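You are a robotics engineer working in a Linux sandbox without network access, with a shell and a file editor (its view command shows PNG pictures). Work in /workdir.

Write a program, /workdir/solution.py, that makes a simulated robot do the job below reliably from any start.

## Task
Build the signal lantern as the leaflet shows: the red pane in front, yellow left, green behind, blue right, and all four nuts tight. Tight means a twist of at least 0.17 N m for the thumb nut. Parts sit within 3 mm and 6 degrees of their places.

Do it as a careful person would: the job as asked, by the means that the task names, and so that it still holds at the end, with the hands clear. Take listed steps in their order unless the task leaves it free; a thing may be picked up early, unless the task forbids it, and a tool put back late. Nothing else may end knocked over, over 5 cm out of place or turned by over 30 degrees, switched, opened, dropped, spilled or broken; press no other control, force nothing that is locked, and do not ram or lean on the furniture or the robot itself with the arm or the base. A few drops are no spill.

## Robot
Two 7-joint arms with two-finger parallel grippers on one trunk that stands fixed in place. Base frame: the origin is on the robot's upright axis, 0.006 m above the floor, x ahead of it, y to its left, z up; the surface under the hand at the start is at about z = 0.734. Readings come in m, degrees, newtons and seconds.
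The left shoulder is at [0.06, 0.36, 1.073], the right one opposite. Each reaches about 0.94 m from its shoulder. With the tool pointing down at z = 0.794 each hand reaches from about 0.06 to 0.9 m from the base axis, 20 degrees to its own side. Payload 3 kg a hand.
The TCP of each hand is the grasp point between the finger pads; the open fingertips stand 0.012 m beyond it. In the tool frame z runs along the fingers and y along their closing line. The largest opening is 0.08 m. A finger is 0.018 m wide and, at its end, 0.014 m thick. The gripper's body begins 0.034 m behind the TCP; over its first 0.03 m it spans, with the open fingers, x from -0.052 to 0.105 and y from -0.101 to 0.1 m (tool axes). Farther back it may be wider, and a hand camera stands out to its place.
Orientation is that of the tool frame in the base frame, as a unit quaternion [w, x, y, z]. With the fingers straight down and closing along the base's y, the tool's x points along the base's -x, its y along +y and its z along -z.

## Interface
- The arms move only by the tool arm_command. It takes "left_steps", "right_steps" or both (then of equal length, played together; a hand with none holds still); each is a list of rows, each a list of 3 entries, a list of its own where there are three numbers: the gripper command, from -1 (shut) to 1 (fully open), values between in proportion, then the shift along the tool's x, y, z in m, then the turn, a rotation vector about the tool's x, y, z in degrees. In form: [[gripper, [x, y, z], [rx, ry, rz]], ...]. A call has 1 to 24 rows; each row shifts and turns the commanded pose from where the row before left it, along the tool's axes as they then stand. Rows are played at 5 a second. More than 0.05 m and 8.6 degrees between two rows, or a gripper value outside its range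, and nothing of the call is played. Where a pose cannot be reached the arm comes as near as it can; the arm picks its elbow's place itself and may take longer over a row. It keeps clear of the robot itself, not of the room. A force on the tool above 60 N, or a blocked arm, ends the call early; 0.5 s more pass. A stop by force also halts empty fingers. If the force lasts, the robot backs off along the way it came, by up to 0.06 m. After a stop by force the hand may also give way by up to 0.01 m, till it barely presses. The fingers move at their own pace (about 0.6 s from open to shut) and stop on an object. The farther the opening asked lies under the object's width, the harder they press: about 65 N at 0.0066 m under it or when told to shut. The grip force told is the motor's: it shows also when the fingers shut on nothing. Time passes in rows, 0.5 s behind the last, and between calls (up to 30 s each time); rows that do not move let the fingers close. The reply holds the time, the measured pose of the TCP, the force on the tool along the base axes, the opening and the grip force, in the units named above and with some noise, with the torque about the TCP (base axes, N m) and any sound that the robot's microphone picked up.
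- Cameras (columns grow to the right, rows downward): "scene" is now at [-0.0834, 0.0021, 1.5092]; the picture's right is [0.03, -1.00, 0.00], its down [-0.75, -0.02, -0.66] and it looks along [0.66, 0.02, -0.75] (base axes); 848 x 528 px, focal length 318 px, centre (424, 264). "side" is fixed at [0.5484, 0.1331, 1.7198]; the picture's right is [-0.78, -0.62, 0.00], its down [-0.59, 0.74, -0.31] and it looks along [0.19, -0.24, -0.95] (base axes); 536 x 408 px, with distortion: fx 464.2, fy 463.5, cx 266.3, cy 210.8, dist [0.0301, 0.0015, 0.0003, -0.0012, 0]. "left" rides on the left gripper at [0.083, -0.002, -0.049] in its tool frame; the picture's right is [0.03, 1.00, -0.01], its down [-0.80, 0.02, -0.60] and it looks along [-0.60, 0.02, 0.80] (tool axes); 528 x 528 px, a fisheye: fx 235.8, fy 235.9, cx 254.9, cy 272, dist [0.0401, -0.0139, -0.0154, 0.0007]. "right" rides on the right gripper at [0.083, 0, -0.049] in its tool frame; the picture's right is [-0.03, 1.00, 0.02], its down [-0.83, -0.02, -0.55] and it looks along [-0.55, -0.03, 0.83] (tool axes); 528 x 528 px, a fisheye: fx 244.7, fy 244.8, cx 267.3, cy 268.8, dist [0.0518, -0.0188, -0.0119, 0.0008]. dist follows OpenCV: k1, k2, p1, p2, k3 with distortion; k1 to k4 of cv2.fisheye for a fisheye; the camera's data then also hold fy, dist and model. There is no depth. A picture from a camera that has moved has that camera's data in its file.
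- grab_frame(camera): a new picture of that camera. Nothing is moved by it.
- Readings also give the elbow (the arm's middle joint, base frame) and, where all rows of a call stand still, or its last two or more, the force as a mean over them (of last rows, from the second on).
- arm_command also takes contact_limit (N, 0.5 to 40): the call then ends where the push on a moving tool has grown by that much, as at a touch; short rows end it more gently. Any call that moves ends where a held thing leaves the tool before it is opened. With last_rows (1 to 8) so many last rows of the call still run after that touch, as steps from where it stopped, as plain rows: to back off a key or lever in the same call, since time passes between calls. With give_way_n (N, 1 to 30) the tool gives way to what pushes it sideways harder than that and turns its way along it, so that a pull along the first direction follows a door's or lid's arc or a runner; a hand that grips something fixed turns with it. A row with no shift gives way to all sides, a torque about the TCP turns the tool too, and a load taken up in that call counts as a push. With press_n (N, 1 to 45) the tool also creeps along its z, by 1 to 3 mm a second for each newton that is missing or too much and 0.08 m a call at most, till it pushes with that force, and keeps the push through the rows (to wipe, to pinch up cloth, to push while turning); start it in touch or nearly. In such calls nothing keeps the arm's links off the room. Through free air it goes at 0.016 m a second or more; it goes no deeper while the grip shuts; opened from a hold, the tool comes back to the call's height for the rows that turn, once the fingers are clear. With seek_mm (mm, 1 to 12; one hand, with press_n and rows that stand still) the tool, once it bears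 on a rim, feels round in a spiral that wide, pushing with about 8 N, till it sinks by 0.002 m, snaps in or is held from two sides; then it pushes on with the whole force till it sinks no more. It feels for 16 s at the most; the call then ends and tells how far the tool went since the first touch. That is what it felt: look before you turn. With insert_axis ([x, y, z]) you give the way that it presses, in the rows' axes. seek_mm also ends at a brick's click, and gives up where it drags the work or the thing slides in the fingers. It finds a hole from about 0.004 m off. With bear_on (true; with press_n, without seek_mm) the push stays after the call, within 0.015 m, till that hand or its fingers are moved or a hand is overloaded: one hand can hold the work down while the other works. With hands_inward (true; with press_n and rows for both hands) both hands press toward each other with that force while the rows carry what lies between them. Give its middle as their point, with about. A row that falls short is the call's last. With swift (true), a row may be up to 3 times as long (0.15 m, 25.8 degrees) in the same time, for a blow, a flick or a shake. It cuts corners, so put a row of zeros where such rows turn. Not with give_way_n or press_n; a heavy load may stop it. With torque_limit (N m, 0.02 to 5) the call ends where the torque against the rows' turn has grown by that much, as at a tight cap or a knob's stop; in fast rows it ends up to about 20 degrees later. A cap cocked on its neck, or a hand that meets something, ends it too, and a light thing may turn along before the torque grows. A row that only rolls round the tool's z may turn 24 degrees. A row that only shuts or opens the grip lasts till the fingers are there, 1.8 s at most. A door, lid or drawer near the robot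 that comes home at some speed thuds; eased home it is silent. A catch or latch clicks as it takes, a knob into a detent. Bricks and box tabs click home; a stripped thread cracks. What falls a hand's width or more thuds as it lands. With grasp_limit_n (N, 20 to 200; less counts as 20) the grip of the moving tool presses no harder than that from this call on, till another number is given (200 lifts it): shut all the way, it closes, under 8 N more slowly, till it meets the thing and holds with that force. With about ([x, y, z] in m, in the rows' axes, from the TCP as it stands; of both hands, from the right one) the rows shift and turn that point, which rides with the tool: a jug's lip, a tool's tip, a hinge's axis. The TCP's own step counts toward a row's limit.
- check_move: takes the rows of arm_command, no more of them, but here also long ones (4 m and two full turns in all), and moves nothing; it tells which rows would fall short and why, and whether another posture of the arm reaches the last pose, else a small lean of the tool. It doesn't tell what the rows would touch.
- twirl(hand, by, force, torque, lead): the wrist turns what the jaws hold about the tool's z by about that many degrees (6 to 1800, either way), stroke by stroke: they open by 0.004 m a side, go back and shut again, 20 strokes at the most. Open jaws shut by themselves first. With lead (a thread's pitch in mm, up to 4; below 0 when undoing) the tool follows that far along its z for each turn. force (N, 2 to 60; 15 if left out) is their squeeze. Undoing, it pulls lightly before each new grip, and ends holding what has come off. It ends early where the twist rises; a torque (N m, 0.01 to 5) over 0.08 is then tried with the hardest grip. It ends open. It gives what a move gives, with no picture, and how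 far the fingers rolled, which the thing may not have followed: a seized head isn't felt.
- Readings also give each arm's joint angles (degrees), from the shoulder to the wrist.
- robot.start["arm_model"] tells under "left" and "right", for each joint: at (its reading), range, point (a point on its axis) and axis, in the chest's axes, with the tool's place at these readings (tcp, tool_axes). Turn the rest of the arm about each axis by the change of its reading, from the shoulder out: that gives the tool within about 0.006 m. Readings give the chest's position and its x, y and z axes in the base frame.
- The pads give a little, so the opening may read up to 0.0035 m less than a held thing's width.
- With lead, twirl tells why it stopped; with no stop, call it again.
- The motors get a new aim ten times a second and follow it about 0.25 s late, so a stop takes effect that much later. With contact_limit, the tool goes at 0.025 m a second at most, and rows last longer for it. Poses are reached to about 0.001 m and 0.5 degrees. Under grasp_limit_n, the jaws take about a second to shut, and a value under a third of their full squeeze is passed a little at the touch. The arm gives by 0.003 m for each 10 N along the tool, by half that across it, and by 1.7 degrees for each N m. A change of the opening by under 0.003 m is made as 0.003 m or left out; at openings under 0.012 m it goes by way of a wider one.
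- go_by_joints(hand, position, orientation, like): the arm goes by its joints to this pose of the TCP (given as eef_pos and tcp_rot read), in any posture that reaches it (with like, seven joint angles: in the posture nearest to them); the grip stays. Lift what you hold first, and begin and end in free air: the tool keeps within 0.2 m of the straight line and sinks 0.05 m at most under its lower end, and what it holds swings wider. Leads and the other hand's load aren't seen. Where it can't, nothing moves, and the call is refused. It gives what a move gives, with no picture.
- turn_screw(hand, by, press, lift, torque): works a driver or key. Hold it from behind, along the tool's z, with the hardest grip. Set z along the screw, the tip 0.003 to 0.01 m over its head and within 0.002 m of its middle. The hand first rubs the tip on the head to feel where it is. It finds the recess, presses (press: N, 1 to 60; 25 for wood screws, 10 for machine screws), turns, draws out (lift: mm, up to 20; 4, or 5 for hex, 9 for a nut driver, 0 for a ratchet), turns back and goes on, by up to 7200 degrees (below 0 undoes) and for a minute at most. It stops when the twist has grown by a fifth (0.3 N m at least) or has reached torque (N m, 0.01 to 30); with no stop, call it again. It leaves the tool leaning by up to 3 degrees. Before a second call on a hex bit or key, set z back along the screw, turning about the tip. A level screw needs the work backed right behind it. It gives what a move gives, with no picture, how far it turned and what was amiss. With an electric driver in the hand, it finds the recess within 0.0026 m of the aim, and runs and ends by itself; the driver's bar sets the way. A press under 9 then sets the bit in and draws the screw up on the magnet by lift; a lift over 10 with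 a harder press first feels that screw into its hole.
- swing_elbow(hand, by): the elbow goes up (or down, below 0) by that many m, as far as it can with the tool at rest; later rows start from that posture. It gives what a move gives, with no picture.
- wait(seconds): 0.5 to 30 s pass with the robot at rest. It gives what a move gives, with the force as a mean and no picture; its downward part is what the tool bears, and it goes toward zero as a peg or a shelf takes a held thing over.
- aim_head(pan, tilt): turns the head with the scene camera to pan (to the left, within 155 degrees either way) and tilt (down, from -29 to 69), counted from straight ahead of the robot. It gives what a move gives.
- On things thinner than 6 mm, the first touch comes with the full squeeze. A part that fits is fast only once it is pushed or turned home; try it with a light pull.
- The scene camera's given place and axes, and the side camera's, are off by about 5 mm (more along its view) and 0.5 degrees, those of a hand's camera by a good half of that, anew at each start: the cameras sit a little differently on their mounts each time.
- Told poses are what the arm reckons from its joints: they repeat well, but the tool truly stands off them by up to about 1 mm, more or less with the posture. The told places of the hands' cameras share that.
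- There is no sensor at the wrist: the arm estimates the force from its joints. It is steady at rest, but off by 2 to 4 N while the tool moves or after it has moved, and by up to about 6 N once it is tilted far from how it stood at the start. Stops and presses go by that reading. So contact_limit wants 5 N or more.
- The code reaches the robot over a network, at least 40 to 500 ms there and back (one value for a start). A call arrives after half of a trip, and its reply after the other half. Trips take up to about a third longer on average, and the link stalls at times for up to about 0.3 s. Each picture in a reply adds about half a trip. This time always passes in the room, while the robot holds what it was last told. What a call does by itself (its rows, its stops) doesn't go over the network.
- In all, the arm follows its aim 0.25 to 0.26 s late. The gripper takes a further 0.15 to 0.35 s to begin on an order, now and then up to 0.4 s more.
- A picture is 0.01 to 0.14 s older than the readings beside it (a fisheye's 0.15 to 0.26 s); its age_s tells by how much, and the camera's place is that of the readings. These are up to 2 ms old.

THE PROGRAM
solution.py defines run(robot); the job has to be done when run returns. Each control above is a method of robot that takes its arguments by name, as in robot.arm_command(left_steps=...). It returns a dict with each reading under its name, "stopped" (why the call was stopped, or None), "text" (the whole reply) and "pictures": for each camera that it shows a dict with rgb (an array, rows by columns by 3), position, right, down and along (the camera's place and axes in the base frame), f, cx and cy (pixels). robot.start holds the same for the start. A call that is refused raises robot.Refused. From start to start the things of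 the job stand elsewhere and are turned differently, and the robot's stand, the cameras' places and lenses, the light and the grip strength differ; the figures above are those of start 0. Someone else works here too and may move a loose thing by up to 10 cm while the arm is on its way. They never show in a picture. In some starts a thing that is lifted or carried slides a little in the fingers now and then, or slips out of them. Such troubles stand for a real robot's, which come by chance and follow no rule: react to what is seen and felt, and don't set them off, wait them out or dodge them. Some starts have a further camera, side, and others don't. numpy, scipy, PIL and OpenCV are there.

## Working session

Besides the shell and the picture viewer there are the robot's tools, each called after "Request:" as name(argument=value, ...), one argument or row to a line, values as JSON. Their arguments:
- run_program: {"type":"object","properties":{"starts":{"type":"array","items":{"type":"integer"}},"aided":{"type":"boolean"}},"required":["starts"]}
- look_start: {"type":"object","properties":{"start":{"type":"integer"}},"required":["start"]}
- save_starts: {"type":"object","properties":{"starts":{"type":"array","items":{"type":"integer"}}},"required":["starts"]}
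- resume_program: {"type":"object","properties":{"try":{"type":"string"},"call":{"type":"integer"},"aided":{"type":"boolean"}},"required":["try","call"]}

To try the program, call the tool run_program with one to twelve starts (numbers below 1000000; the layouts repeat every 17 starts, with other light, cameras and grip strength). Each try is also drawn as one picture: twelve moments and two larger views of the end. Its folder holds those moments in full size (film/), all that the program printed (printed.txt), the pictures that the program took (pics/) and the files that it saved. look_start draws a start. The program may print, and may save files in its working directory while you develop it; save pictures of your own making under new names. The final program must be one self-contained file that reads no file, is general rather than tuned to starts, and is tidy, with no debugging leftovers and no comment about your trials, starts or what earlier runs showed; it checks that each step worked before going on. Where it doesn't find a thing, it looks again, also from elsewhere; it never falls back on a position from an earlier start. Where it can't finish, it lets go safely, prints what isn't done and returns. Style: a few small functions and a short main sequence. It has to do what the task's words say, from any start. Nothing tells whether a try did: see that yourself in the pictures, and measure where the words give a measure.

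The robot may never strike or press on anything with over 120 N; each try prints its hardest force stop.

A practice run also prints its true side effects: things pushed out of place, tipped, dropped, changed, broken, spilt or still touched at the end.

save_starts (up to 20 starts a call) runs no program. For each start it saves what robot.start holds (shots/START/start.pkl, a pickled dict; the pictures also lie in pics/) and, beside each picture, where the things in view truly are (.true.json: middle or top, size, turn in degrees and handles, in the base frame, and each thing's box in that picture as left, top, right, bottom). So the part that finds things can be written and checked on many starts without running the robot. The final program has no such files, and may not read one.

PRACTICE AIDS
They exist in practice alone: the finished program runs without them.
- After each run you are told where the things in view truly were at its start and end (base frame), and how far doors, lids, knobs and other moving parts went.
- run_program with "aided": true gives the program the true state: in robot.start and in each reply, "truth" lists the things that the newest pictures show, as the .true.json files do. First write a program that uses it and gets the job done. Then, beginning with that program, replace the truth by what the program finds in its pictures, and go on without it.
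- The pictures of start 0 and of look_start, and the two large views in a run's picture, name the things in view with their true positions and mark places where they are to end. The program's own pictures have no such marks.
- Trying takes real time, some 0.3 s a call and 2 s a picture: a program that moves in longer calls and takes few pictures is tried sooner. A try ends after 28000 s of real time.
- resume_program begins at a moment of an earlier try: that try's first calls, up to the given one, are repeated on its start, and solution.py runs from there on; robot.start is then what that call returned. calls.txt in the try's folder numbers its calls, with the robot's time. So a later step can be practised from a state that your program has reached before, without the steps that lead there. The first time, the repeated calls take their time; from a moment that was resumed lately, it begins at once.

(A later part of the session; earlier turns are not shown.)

```bash
cd /workdir && sed -n 1171,1777p solution.py
```

```text
    spare = np.array([min(hand.spare(Pose(pointing_down(0), p + 0.24 * UP)) for hand in bench.hands) for p in spots])
    cramped, stretched = np.maximum(0.07 - room, 0) / 0.03, np.maximum(0.11 - spare, 0) / 0.015
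    best = np.argmin(cramped ** 2 + stretched ** 2 + way / 0.2 + (way > 0) + np.where(light, 5, 1000) @ blocking)
    return spots[best], list(itertools.compress(others, blocking[:, best]))


def route(start, goal, toll, stride=0.02):
    """Poses by which an oblong thing slides from start to the goal, or as near to it as it can get."""
    def left(pose):
        return np.abs([*(goal.p - pose.p)[:2] / stride, wrap(yaw_of(goal.R.T @ pose.R), 180) / 15])

    steps = np.vstack([np.eye(3, dtype=int), -np.eye(3, dtype=int)])
    queue, tried, trails = [(0, 0, (0, 0, 0))], {(0, 0, 0)}, {(0, 0, 0): [start]}
    while queue and len(tried) < 4000:
        _, spent, last = heapq.heappop(queue)
        if left(trails[last][-1]).max() <= 0.6:
            break
        for node in set(map(tuple, steps + last)) - tried:
            tried.add(node)
            pose = start.moved(stride * FLAT * node, 15 * UP * node)
            cost = spent + 1 + toll(pose)
            if cost < np.inf:
                trails[node] = trails[last] + [pose]
                heapq.heappush(queue, (cost + 2 * left(pose).sum() + norm(left(pose)), cost, node))
    return min(trails.values(), key=lambda trail: left(trail[-1]).sum())[1:]


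# ---------------------------------------------------------------- taking and setting down

def wick(view, candle):
    """Above 0 if a dark speck shows in the middle of the candle's top, below 0 if none does."""
    tones = view.colours(view.pixels(candle.point(grid((-4, -4), (4.1, 4.1), 0.5, 52))), view.tones)[..., 1]
    return (np.median(tones) - tones.min() - 0.3) * (unit(candle.local(view.pose.p) - 50 * UP)[2] > 0.5)


def right_end(part, lead, views, others):
    """The part, turned end for end if the pictures show it so and outweigh the lead from earlier ones."""
    if part.name == "candle":
        return max(part, part.flipped(), key=lambda end: sum(wick(view, end) for view in views))
    score, flipped = rated(part.flipped(), views, others)
    lead += rated(part, views, others)[0] - score
    part.lead, flipped.lead = lead, -lead
    return part if lead >= 0 else flipped


def spot(bench, part, views, others, radius=0.02):
    """The part as the pictures show it now, within radius of where it was last seen; else None."""
    kind, ratings = KINDS[part.name], [rated(part, views, others)]
    if ratings[0][0] < 0.8:
        area = around(part.middle(), radius)
        guesses = [(bench.model(part.name, tilt, part.bottom()), area) for tilt in {0, *kind.falls}]
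        for near in bench.find(guesses, views, 1, others, radius / 3):
            poses = twins(near.pose, kind.repeat) + ([] if near.stands() else twins(near.flipped().pose, kind.repeat))
            ratings.append(rated(part.at(likest(poses, part.pose)), views, others))
    score, seen = max(ratings, key=FIRST)
    if score < 0.62:
        return None
    return right_end(seen, part.lead, views, others) if kind.ends else seen


def confirm(bench, hand, part, tool, radius=0.02):
    """Notes and gives a loose part as it shows from that pose of the tool and, if it has fallen, from two sides."""
    hand.width = 0.08
    sides = () if part.is_plumb() else (0, 110)
    views = [bench.look_at(hand, part.middle(), -hand.sign * yaw, -15, 18, 0.24) for yaw in sides]
    bench.bring(hand, tool)
    seen = spot(bench, part, [*views, bench.look(hand)], bench.things(but=part), radius)
    if seen is None:
        raise Trouble(f"the {part.name} is no longer where it was")
    bench.replace(part, seen)
    return seen


def has_moved(part, seen):
    return norm(seen.pose.p - part.pose.p) > 6 * MM or norm(turn_of(seen.pose.R.T @ part.pose.R)) > 10


def find_lantern(bench, views):
    """Finds the lantern again by its roof or, while that is not on, by its base."""
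    top = next((part for part in bench.lantern() if part.name == "roof"), bench.base)
    seen = spot(bench, top, views, [thing for thing in bench.things() if thing.name != top.name], 0.12)
    if seen:
        turned, lead = faced(seen, views)
        seen = turned if top is bench.base and lead > 0.5 else seen
        bench.base = bench.base.at(seen.pose @ top.pose.inverse() @ bench.base.pose)


def grips_it(hand, part):
    width = open_width(part, 0)
    return 0.8 * width - 1.5 * MM < hand.opening < width + 4 * MM


def check_hold(hand):
    part = hand.held
    if not grips_it(hand, part):
        hand.held = None
        raise Trouble(f"the {part.name} is not in the {hand.side} hand")


def take(bench, plan):
    """Grips the part and lifts it a little. If it is seen to have shifted, only notes that."""
    part, hand, grip = plan.part, plan.hand, plan.stance @ plan.grip
    tool = part.pose @ grip
    back = UP if abs(tool.R[2, 1]) < 0.15 else -tool.R[:, 2]
    over = tool.moved(0.055 * back)
    if part.name in PANES:  # from straight behind only its edge would show
        over = max((over @ Pose(None, (0, y, 0)) for y in (-0.035, 0.035)), key=lambda p: hand.spare(p) + 9 * p.p[2])
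    seen = confirm(bench, hand, part, over)
    if has_moved(part, seen):
        return False
    hand.jaws(clear_width(part))
    hand.go(hand.within_reach((seen.pose @ grip).moved(0.05 * back)))
    hand.settle((seen.pose @ grip).moved(0.027 * back), 0.5 * MM)
    if not hand.feel(hand.aim.moved(-0.027 * back), 0.025, 8):
        hand.blocked.append(tool)
        raise Trouble(f"the fingers met something beside the {part.name}")
    hand.jaws(0, grasp_limit_n=40)
    hand.play(hand.pause(3))
    hand.held = part.at(plan.grip.inverse())
    check_hold(hand)
    bench.replace(seen)
    hand.feel(hand.aim.raised(0.028), 0.025, 40)
    check_hold(hand)
    return True


def release(hand, part):
    hand.jaws(clear_width(part))
    hand.held = None
    if not hand.feel(hand.aim.raised(0.025), 0.025, 10):
        raise Trouble(f"the fingers do not come off the {part.name}")
    hand.go(hand.within_reach(hand.aim.raised(0.03)), speed=0.1)


def choose_goal(bench, hand, goals):
    cost, goal = easiest_goal(bench, hand, hand.held, hand.held.pose.inverse(), goals)
    if cost == np.inf:
        raise Trouble(f"the {hand.held.name} cannot be placed as it sits in the hand")
    return goal


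def set_down(bench, hand, goals):
    """Puts the held part on the table at the easiest of the goals."""
    part, goal = hand.held, choose_goal(bench, hand, goals)
    tool = goal @ part.pose.inverse()
    bench.bring(hand, tool.raised(0.06))
    check_hold(hand)
    if hand.feel(tool.raised(0.01), 0.025, 8):
        hand.feel(tool.raised(-0.008), 0.008, 6)
    check_hold(hand)
    if hand.pose.p[2] - tool.p[2] > 0.014:
        raise Trouble(f"something is in the way under the {part.name}")
    bench.replace(None, part.at(goal))
    release(hand, part)


def draw_base(bench, site):
    """Hooks shut fingers into the base's ring and draws it toward the site, as far as the gripper has room."""
    base, others = bench.base, bench.things(but=bench.base)
    shifts, options = np.linspace(0, site - base.pose.p, 7), []
    for hand, yaw, pitch, lean in itertools.product(bench.hands, QUARTERS, (0, -6, 6), (0, -15, 15)):
        hook = base.pose @ Pose(pointing_down(yaw, pitch, lean), (PLATE_TOP * base.size + 17 * MM) * UP)
        cost = strain(hand, hook, 0.03)
        if cost < np.inf:
            costs = np.maximum.accumulate([crowding(bench, hand, hook.moved(s), 0, others) for s in shifts])
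            options += [(cost + costs[k] - 2 * k, hand, hook, shifts[k]) for k in range(1, len(shifts))]
    cost, hand, hook, shift = min(options, key=FIRST, default=(np.inf,) * 4)
    if cost == np.inf:
        raise Trouble("no hand can get at the base")
    hand.width = 0
    bench.bring(hand, hook.raised(0.1))
    if hand.feel(hook, 0.025, 8):
        hand.feel(hook.moved(shift + 7 * MM * unit(shift)), 0.02, 35)
        hand.feel(hand.aim.moved(-7 * MM * unit(shift)), 0.02, 35)
    hand.feel(hand.within_reach(hand.aim.raised(0.06)), 0.025, 15)
    hand.width = 0.08


def make_room(bench):
    """Slides the base to where both hands can work on it, unless it stands there already."""
    for _ in range(8):
        base, (site, in_the_way) = bench.base, building_site(bench)
        if norm(site - base.pose.p) < 0.015:
            return
        if in_the_way:
            part, track = in_the_way[0], [base.at(Pose(base.pose.R, p)) for p in np.linspace(base.pose.p, site, 4)]
            carry_out(bench, plan_grip(bench, part, free_spots(bench, part, 0, track), grips(part, 48)), part.name)
        else:
            draw_base(bench, site)
            hand = min(bench.hands, key=lambda hand: norm(hand.pose.p - site))
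            bench.base = base.at(base.pose.moved((hand.pose.p - base.pose.p) * FLAT))
            find_lantern(bench, [bench.look_at(hand, bench.base.point(50 * UP), 0, 0, 30, 0.2)])
    raise Trouble("the base cannot be moved to where it can be worked on")


def overhang(bench, hand, flat):
    """A berth at that hand's side of the table from which a flat pane juts out, to be taken by its faces."""
    view = bench.look_at(hand, np.array([0.44, hand.sign * 0.58, bench.level]), -hand.sign * 45, -25, 0, 0.2)
    known, seen = bench.rim.points, find_table([view], bench.level)
    bench.rim = ConvexHull(np.vstack([known[hand.sign * known[:, 1] < 0.3], seen]))
    bench.stand_by(hand, [hand.shoulder])
    corner, berths = seen[np.argmax(seen @ (-1, hand.sign))], []
    for x, yaw in itertools.product((0.06, 0.11), (0, 20)):
        *outward, offset = max(bench.rim.equations, key=lambda line: line @ (corner[0] + x, corner[1], 1))
        point = corner + (x, 0) - np.multiply(outward, (corner + (x, 0)) @ outward + offset + 8 * MM)
        berths.append(Pose(about_z(np.degrees(np.arctan2(-outward[0], outward[1])) + hand.sign * yaw), (*point, 0)))
    efforts = [plan_move(bench, flat.at(berth @ flat.pose)).effort for berth in berths]
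    if min(efforts) == np.inf:
        raise Trouble(f"the {flat.name} pane cannot be taken at the table's rim")
    return berths[np.argmin(efforts)]


def slide_way(bench, flat, start, others):
    """The berths through which a part is slid: into the open, or else toward the rim and, from close by, over it."""
    def toll(berth):
        slid = flat.at(berth @ flat.pose)
        over = Pose(pointing_down(0), slid.middle() + 0.07 * UP)
        if bench.inside(berth.p) < min(0.04, bench.inside(start.p)):
            return np.inf
        rooms = {thing: thing.distance(over.p[None])[0] for thing in others}
        rubs = sum(max(0, 15 - slid.gap([thing]) / MM) for thing, room in rooms.items() if room < 0.11)
        return rubs + 60 * max(0, 0.06 - min(rooms.values())) + 100 * max(0, -bench.hands[side].spare(over))

    side = int(start.p[1] < bench.base.pose.p[1] + 0.05)
    if flat.name not in PANES:
        return route(start, free_spots(bench, flat)[side], toll)
    end = overhang(bench, bench.hands[side], flat)
    if norm(end.p - start.p) < 0.14:
        return [start, likest(twins(end, 180), start)]
    return route(start, end @ Pose(None, (0, -0.09, 0)), toll)


def touches(part, lift):
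    """(opening, tool pose) for the ways to set the fingertips on a part whose top lies lift over its middle."""
    middle = part.local(part.middle())
    points = [(0, part.point((1.4 * x, 0, k * middle[2]))) for x in KINDS[part.name].sides for k in (1, 0.3, 1.7)]
    points = [(0.045, part.middle())] * (part.name in PANES) + points[:1 if middle[2] < 30 else 9]
    tools = [Pose(pointing_down(yaw, pitch), lift * UP) @ Pose(None, (-0.009 * np.sign(pitch), 0, -0.012))
             for yaw in range(0, 360, 15) for pitch in (0, -20, 20, -40, 40)]
    return [(opening, tool.moved(point)) for opening, point in points for tool in tools]


def plan_slide(bench, part, way, lift):
    """The hand, its opening and the tool's poses that get the part farthest along the way.

    Shut fingers cannot steer a part, so they go a short stretch only.
    """
    def effort(hand, opening, tool):
        cost = strain(hand, tool, 0.03)
        return cost if cost == np.inf else cost + 2 * crowding(bench, hand, tool, opening, others)

    others, slides = bench.things(but=part), []
    options = [(hand, *touch) for hand in bench.hands for touch in touches(part, lift)]
    for hand, opening, touch in sorted(options, key=lambda option: effort(*option) - 400 * option[1])[:250]:
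        tools = [berth @ way[0].inverse() @ touch for berth in way[:None if opening else 7]]
        efforts = list(itertools.takewhile(np.isfinite, (effort(hand, opening, tool) for tool in tools)))
        if len(efforts) > 1:
            slides.append((np.mean(efforts) - 3 * len(efforts) - 100 * opening, hand, opening, tools[:len(efforts)]))
    if not slides:
        raise Trouble(f"no hand can get at the {part.name}")
    return min(slides, key=FIRST)[1:]


def slide_free(bench, part):
    """Slides a fallen part under the fingertips toward where it can be taken."""
    flat = bench.model(part.name, round(tilt_of(part.pose.R)) if part.is_plumb() else 90, bench.level)
    way = slide_way(bench, flat, Pose(part.berth().R, part.middle() * FLAT), bench.things(but=part))
    hand, opening, tools = plan_slide(bench, part, way, flat.middle()[2] - bench.level)
    seen = confirm(bench, hand, part, tools[0].raised(0.09))
    if has_moved(part, seen):
        return
    hand.width = opening
    hand.go(hand.within_reach(tools[0].raised(0.07)))
    hand.feel(tools[0].raised(-5 * MM), 0.015, 6)
    rows = [row for tool in tools[:0:-2][::-1] for row in hand.rows_to(tool, 0.05, 4)]
    hand.play(hand.pause(3) + rows, press_n=10, insert_axis=(-tools[0].R[2]).tolist())
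    berth = hand.pose @ tools[0].inverse() @ way[0]
    slid = flat.at(Pose(about_z(yaw_of(berth.R)), berth.p * FLAT) @ flat.pose)
    bench.replace(seen, slid)
    hand.go(hand.within_reach(hand.pose.raised(0.03)), speed=0.05)
    confirm(bench, hand, slid, hand.pose.raised(0.06), 0.05)


def carry_out(bench, plan, name):
    """Takes the part and, unless it is bound for the lantern, sets it down again."""
    if plan.hand is None:
        raise Trouble(f"no {name} is to be seen that a hand can get at")
    if take(bench, plan) and plan.part.at(plan.goals[0]).bottom() < bench.level + 5 * MM:
        set_down(bench, plan.hand, plan.goals)


def fetch(bench, name):
    """The hand that has taken such a part, in a grip that suits its place."""
    for _ in range(14):
        for hand in bench.hands:
            if hand.held and hand.held.name == name and hand.held.pose.R[2, 2] < -0.7:
                return hand
            if hand.held:
                put_aside(bench, hand)
        parts = [part for part in bench.loose if part.name == name]
        plan = Plan()
        for part in sorted(parts, key=Thing.stands, reverse=True):
            if part.stands() or plan.hand is None:
                plan = min(plan, plan_move(bench, part))
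        fallen = [part for part in parts if tilt_of(part.pose.R) > 1 or name == "nut"]
        if plan.hand is None and fallen:
            slide_free(bench, fallen[0])
        else:
            carry_out(bench, plan, name)
    raise Trouble(f"no grip on the {name} suits its place")


def put_aside(bench, hand):
    tilts = {0, *KINDS[hand.held.name].falls}
    set_down(bench, hand, [goal for tilt in tilts for goal in free_spots(bench, hand.held, tilt)])


# ---------------------------------------------------------------- fitting a part

def seat(held, x):
    """The held part shifted and turned in the tool's frame."""
    return held.at(Pose(turn(x[3:6]), np.multiply(x[:3], MM)) @ held.pose)


def seat_spread(held):
    return (3, 0.5, 3, 0.4, 4, 0.4) if held.name in ("post", *PANES) else (3, 0.5, 3, 1, 4, 3)


def follow_slide(bench, hand, views):
    """Finds the held part again, which may have slid or swung between the pads."""
    held, others = hand.held, bench.things()

    def tried(start):
        slid = seat(held, start)
        x, edges = fit(lambda x: [(view, held.at(hand.pose @ seat(slid, x).pose), others) for view in views],
                       seat_spread(held), (6, 4, 2.5, 1.5))
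        return agreement(edges) - 0.07 * any(start), seat(slid, x)

    options = [tried((x, 0, z, 0, pitch, 0)) for x in (0, -5, 5) for z in (0, 7) for pitch in (0, -7, 7, -14, 14)]
    hand.held = max(options, key=FIRST)[1]


def sight(bench, hand):
    """Measures the lantern, and the held part against it, with the cameras of both hands."""
    own, second = bench.look(hand), bench.look(bench.other(hand))
    if hand.held:
        check_hold(hand)
        follow_slide(bench, hand, [own, second])
    held, base = hand.held, bench.base

    def sightings(x):
        bench.base = base.at(base.pose.moved(x[6:9] * MM, x[9] * UP))
        hand.held = held and seat(held, x)
        things = [*([hand.load()] if held else []), *bench.lantern()]
        return [(view, thing, [other for other in things + bench.loose if other is not thing])
                for thing in things for view in (own, second.shifted(x[10:] * MM))
                if thing is things[0] or thing.name in ("base", "post", "roof")]

    x, edges = fit(sightings, [*seat_spread(held or base), 2, 2, 0.5, 1.5, 1, 1, 1], (6, 4, 2.5, 1.5, 1.5))
    if agreement(edges[2 if held else 0:]) < 0.45:
        bench.base = base
        raise Trouble("the lantern is no longer where it was")
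    return [own, second.shifted(x[10:] * MM)]


def see_play(bench, views):
    """Measures how the posts and the roof sit within their play."""
    things = bench.things() + [hand.load() for hand in bench.hands if hand.held]
    for index, part in enumerate(things[1:1 + len(bench.fitted)]):
        if part.name in ("post", "roof"):
            others = [thing for thing in things if thing is not part]
            seen = refine(part, views, others, (0.15, 0.15, 0.1, 0, 0, 1.5), (4, 2.5, 1.5, 1.5))[0]
            bench.fitted[index] = part.at(bench.base.pose.inverse() @ seen.pose)


def between_posts(bench, place):
    """A pane's place, lined up with the grooves of its two posts."""
    ends = []
    for end in place.outer(np.array([(-40, 0, 100), (40, 0, 100)]) * bench.size):
        post = min((part for part in bench.fitted if part.name == "post"), key=lambda part: norm(part.pose.p - end))
        ends.append(min(post.point(circle(9, 101, 4)), key=lambda groove: norm(groove - end)))
    way, middle = ends[1] - ends[0], (ends[0] + ends[1]) / 2
    return Pose(about_z(np.degrees(np.arctan2(way[1], way[0]))), (*middle[:2], place.p[2]))


def lower(hand, home):
    """Lowers the hand by touch toward the height home: slowly where its part enters and where it lands."""
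    kind = KINDS[hand.held.name]
    entered = max(kind.entry * hand.held.size - 5 * MM, 3 * MM)
    for height, speed, extra in ((entered, 0.005, 0), (3 * MM, 0.02, 3), (-kind.push * 0.6 * MM, 0.005, 0)):
        drop = hand.aim.p[2] - home - height
        if drop > 0.1 * MM and not hand.feel(hand.aim.raised(-drop), speed, kind.push + extra):
            break
    check_hold(hand)


def insert(bench, hand):
    """Lowers the held part into a free place of the lantern, and gives that place."""
    name = hand.held.name
    entry = KINDS[name].entry * bench.size
    place = bench.base.pose.inverse() @ choose_goal(bench, hand, bench.goals(name))

    def tool(height=0.0):
        exact = between_posts(bench, place) if name in PANES else place
        return (bench.base.pose @ exact @ hand.held.pose.inverse()).raised(height)

    def is_home(attempt):
        return -3 * MM < hand.pose.p[2] - tool().p[2] < (1.5 + 0.2 * attempt) * MM

    bench.bring(hand, tool(entry + 0.025))
    bench.stand_by(bench.other(hand))
    sight(bench, hand)
    for attempt, (x, y) in enumerate([(0, 0), (0, 0), (MM, 0), (-MM, 0), (0, MM), (0, -MM)]):
        hand.go(tool(entry + 6 * MM), speed=0.05)
        views = sight(bench, hand)
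        if name in PANES:
            see_play(bench, views)
        hand.settle(tool(entry + 2 * MM) @ Pose(None, (x, y, 0)))
        lower(hand, tool().p[2])
        if not is_home(attempt):
            sight(bench, hand)
        if not is_home(attempt):
            lower(hand, tool().p[2])
        if is_home(attempt):
            return place
        hand.feel(hand.aim.raised(tool(entry + 6 * MM).p[2] - hand.aim.p[2]), 0.02, 40)
    raise Trouble(f"the {name} does not go into its place")


def is_fitted(bench, part, views):
    """Whether the pictures show the part, which is posed in the base's frame."""
    others = [other.at(bench.base.pose @ other.pose) for other in bench.fitted if other is not part]
    score, seen = rated(part.at(bench.base.pose @ part.pose), views, [bench.base, *others, *bench.loose])
    return score > (0.35 if part.name in PANES else 0.55)


def fit_part(bench, name):
    hand = fetch(bench, name)
    place = insert(bench, hand)
    bench.fitted.append(hand.held.at(place))
    release(hand, hand.held)
    hand.width = 0.08
    hand.go(hand.within_reach(hand.aim.raised(max(bench.level + 0.16 - hand.aim.p[2], 0.01))), speed=0.1)
    views = sight(bench, hand)
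    if not is_fitted(bench, bench.fitted[-1], views):
        raise Trouble(f"the {name} is not seen in its place")
    bench.checked = len(bench.fitted)
    see_play(bench, views)


# ---------------------------------------------------------------- tightening a nut

def nut_grip(bench, nut, angle):
    """The tool's pose on a fitted nut, turned by angle from where its back is toward the chimney."""
    stud = bench.base.pose.outer(nut.point(KINDS["nut"].hold * UP))
    x, y, _ = bench.base.pose.p - stud
    return Pose(pointing_down(np.degrees(np.arctan2(y, x)) + angle), stud)


def reach_nut(bench, nut):
    """Sets the open jaws of a hand round the nut. Gives the hand, and the angles between which it can turn."""
    angles = {hand: [angle for angle in range(54, -55, -6) if hand.reaches(nut_grip(bench, nut, angle))]
              for hand in bench.hands}
    hand = max(angles, key=lambda hand: len(angles[hand]) - abs(hand.heading(nut_grip(bench, nut, 0))[1]) / 200)
    if len(angles[hand]) < 10:
        raise Trouble("no hand can turn the nut")
    first, last = angles[hand][0], angles[hand][-1]
    hand.width = 0.08
    bench.bring(hand, nut_grip(bench, nut, first).raised(0.04))
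    bench.stand_by(bench.other(hand))
    sight(bench, hand)
    hand.width = open_width(nut, 6 * MM)
    hand.go(nut_grip(bench, nut, first).raised(0.015), speed=0.05)
    if not hand.feel(nut_grip(bench, nut, first), 0.02, 8):
        raise Trouble("the fingers met something beside the nut")
    return hand, first, last


def regrip(hand, nut, tool):
    """Lets go of the nut, turns back to the pose of the tool and grips it again."""
    hand.width = open_width(nut, 6 * MM)
    rows = hand.pause(1) + hand.rolls(turn_of(hand.aim.R.T @ tool.R)[2], 23) + hand.rows_to(tool, 0.02) + hand.pause(1)
    hand.width = 0
    if not hand.play(rows + hand.pause(2), grasp_limit_n=40) or not grips_it(hand, nut):
        raise Trouble("the nut is not on its stud")


def nip_up(hand, nut):
    """Turns the nut on a little with the hardest grip, and gives the twist that it has borne.

    The arm's reading drifts with every move, so the twist is measured by how far it falls as the jaws open.
    """
    hand.jaws(0, grasp_limit_n=200)
    hand.play(hand.rolls(9, 3))
    loaded = hand.twist
    hand.jaws(open_width(nut, 4 * MM))
    return loaded - hand.twist


def tighten(bench, nut):
    """Runs the nut down its stud stroke by stroke, and nips it up where it begins to resist."""
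    hand, first, last = reach_nut(bench, nut)
    sweep, seated = first - last, ROOF_TOP * nut.size
    surplus = 0.0  # by how much the twists that were measured add up to more than is asked
    for turned in range(0, 4000, sweep):
        regrip(hand, nut, nut_grip(bench, nut, first))
        pace = 22 if nut.pose.p[2] > seated + 1.5 * MM else 12
        if hand.play(hand.rows_to(hand.aim.raised(-0.7 * MM), 0.02) + hand.rolls(sweep, pace), torque_limit=0.3):
            nut.pose = nut.pose.raised(max(-PITCH * sweep / 360, seated - nut.pose.p[2]))
            if turned < 2700:
                continue
        regrip(hand, nut, nut_grip(bench, nut, first))
        for _ in range(6):
            surplus += max(nip_up(hand, nut) - 1.15 * TIGHT, 0)
            if surplus > 0.1:
                bench.tight.append(nut)
                release(hand, nut)
                hand.jaws(0.08)
                return find_lantern(bench, [bench.look(hand), bench.look(bench.other(hand))])
    raise Trouble("the nut does not get tight")


# ---------------------------------------------------------------- the job

def withdraw(bench):
    """Raises both hands; one that holds no part opens a little first."""
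    for hand in bench.hands:
        hand.jaws(0 if hand.held else hand.opening + 8 * MM)
        rise = bench.level + CRUISE * bench.size - hand.pose.p[2]
        if rise > 0.02:
            hand.aim = hand.pose
            hand.feel(hand.within_reach(hand.pose.raised(rise)), 0.025, 30)
        if not (hand.held and grips_it(hand, hand.held)):
            hand.held, hand.width = None, 0.08


def review_lantern(bench):
    """Checks whether the last part is really in its place, and whether the next has dropped into its own."""
    views = [bench.look_at(hand, bench.base.point(80 * UP), -hand.sign * yaw, 0, 35, 0.25)
             for hand in bench.hands[::-1] for yaw in (30, 120)]
    find_lantern(bench, views)
    if bench.fitted[bench.checked:] and not is_fitted(bench, bench.fitted[-1], views):
        bench.fitted.pop()
    for name in ORDER[len(bench.fitted):][:1]:
        parts = [bench.model(name).at(place) for place in bench.free_places(name)]
        bench.fitted += [part for part in parts if bench.missing(name) > 0 and is_fitted(bench, part, views)][:1]


def look_again(bench, attempt):
    """Checks all that is known against new pictures, and searches for what is missing."""
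    withdraw(bench)
    if bench.rim is not None:
        views = [view for hand in bench.hands for view in bench.overview(hand, attempt)]
        review_lantern(bench)
        seen = [rated(thing, nearest(views, thing.pose.p), bench.things(but=thing)) for thing in bench.loose]
        bench.loose = [thing for score, thing in seen if score > 0.65]
        bench.note_parts(views, bench.floors())


def persist(bench, step, *arguments):
    """Does a step; where it goes wrong, looks again and starts it anew."""
    for attempt in itertools.count():
        try:
            if attempt:
                look_again(bench, attempt - 1)
            return step(*arguments)
        except Trouble as trouble:
            if attempt == 9:
                raise
            print(f"Trying again: {trouble}.")


def build_up_to(bench, count):
    """Sees to it that the first count parts of the leaflet are fitted, and that the nuts among them are tight."""
    while len(bench.fitted) < count or bench.slack_nuts():
        if bench.slack_nuts():
            tighten(bench, bench.slack_nuts()[0])
        else:
            fit_part(bench, ORDER[len(bench.fitted)])


def let_go(bench):
    """Sets down what is still held, and takes the hands away from the work."""
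    withdraw(bench)
    for hand in bench.hands:
        if hand.held:
            put_aside(bench, hand)
    for hand in bench.hands:
        bench.stand_by(hand, [hand.shoulder])


def run(robot):
    bench = Bench(robot)
    attempts = itertools.count()
    try:
        persist(bench, lambda: bench.survey(next(attempts)))
        persist(bench, make_room, bench)
        for count in range(1, len(ORDER) + 1):
            persist(bench, build_up_to, bench, count)
        print("The lantern is built and its nuts are tight.")
    except (Trouble, robot.Refused) as trouble:
        print(f"Not done: {trouble}. Still to be fitted: {', '.join(ORDER[len(bench.fitted):]) or 'nothing'}.",
              f"Nuts that are not tight: {ORDER.count('nut') - len(bench.tight)}.")
    try:
        let_go(bench)
    except (Trouble, robot.Refused) as trouble:
        print(f"The hands are not clear: {trouble}.")
```

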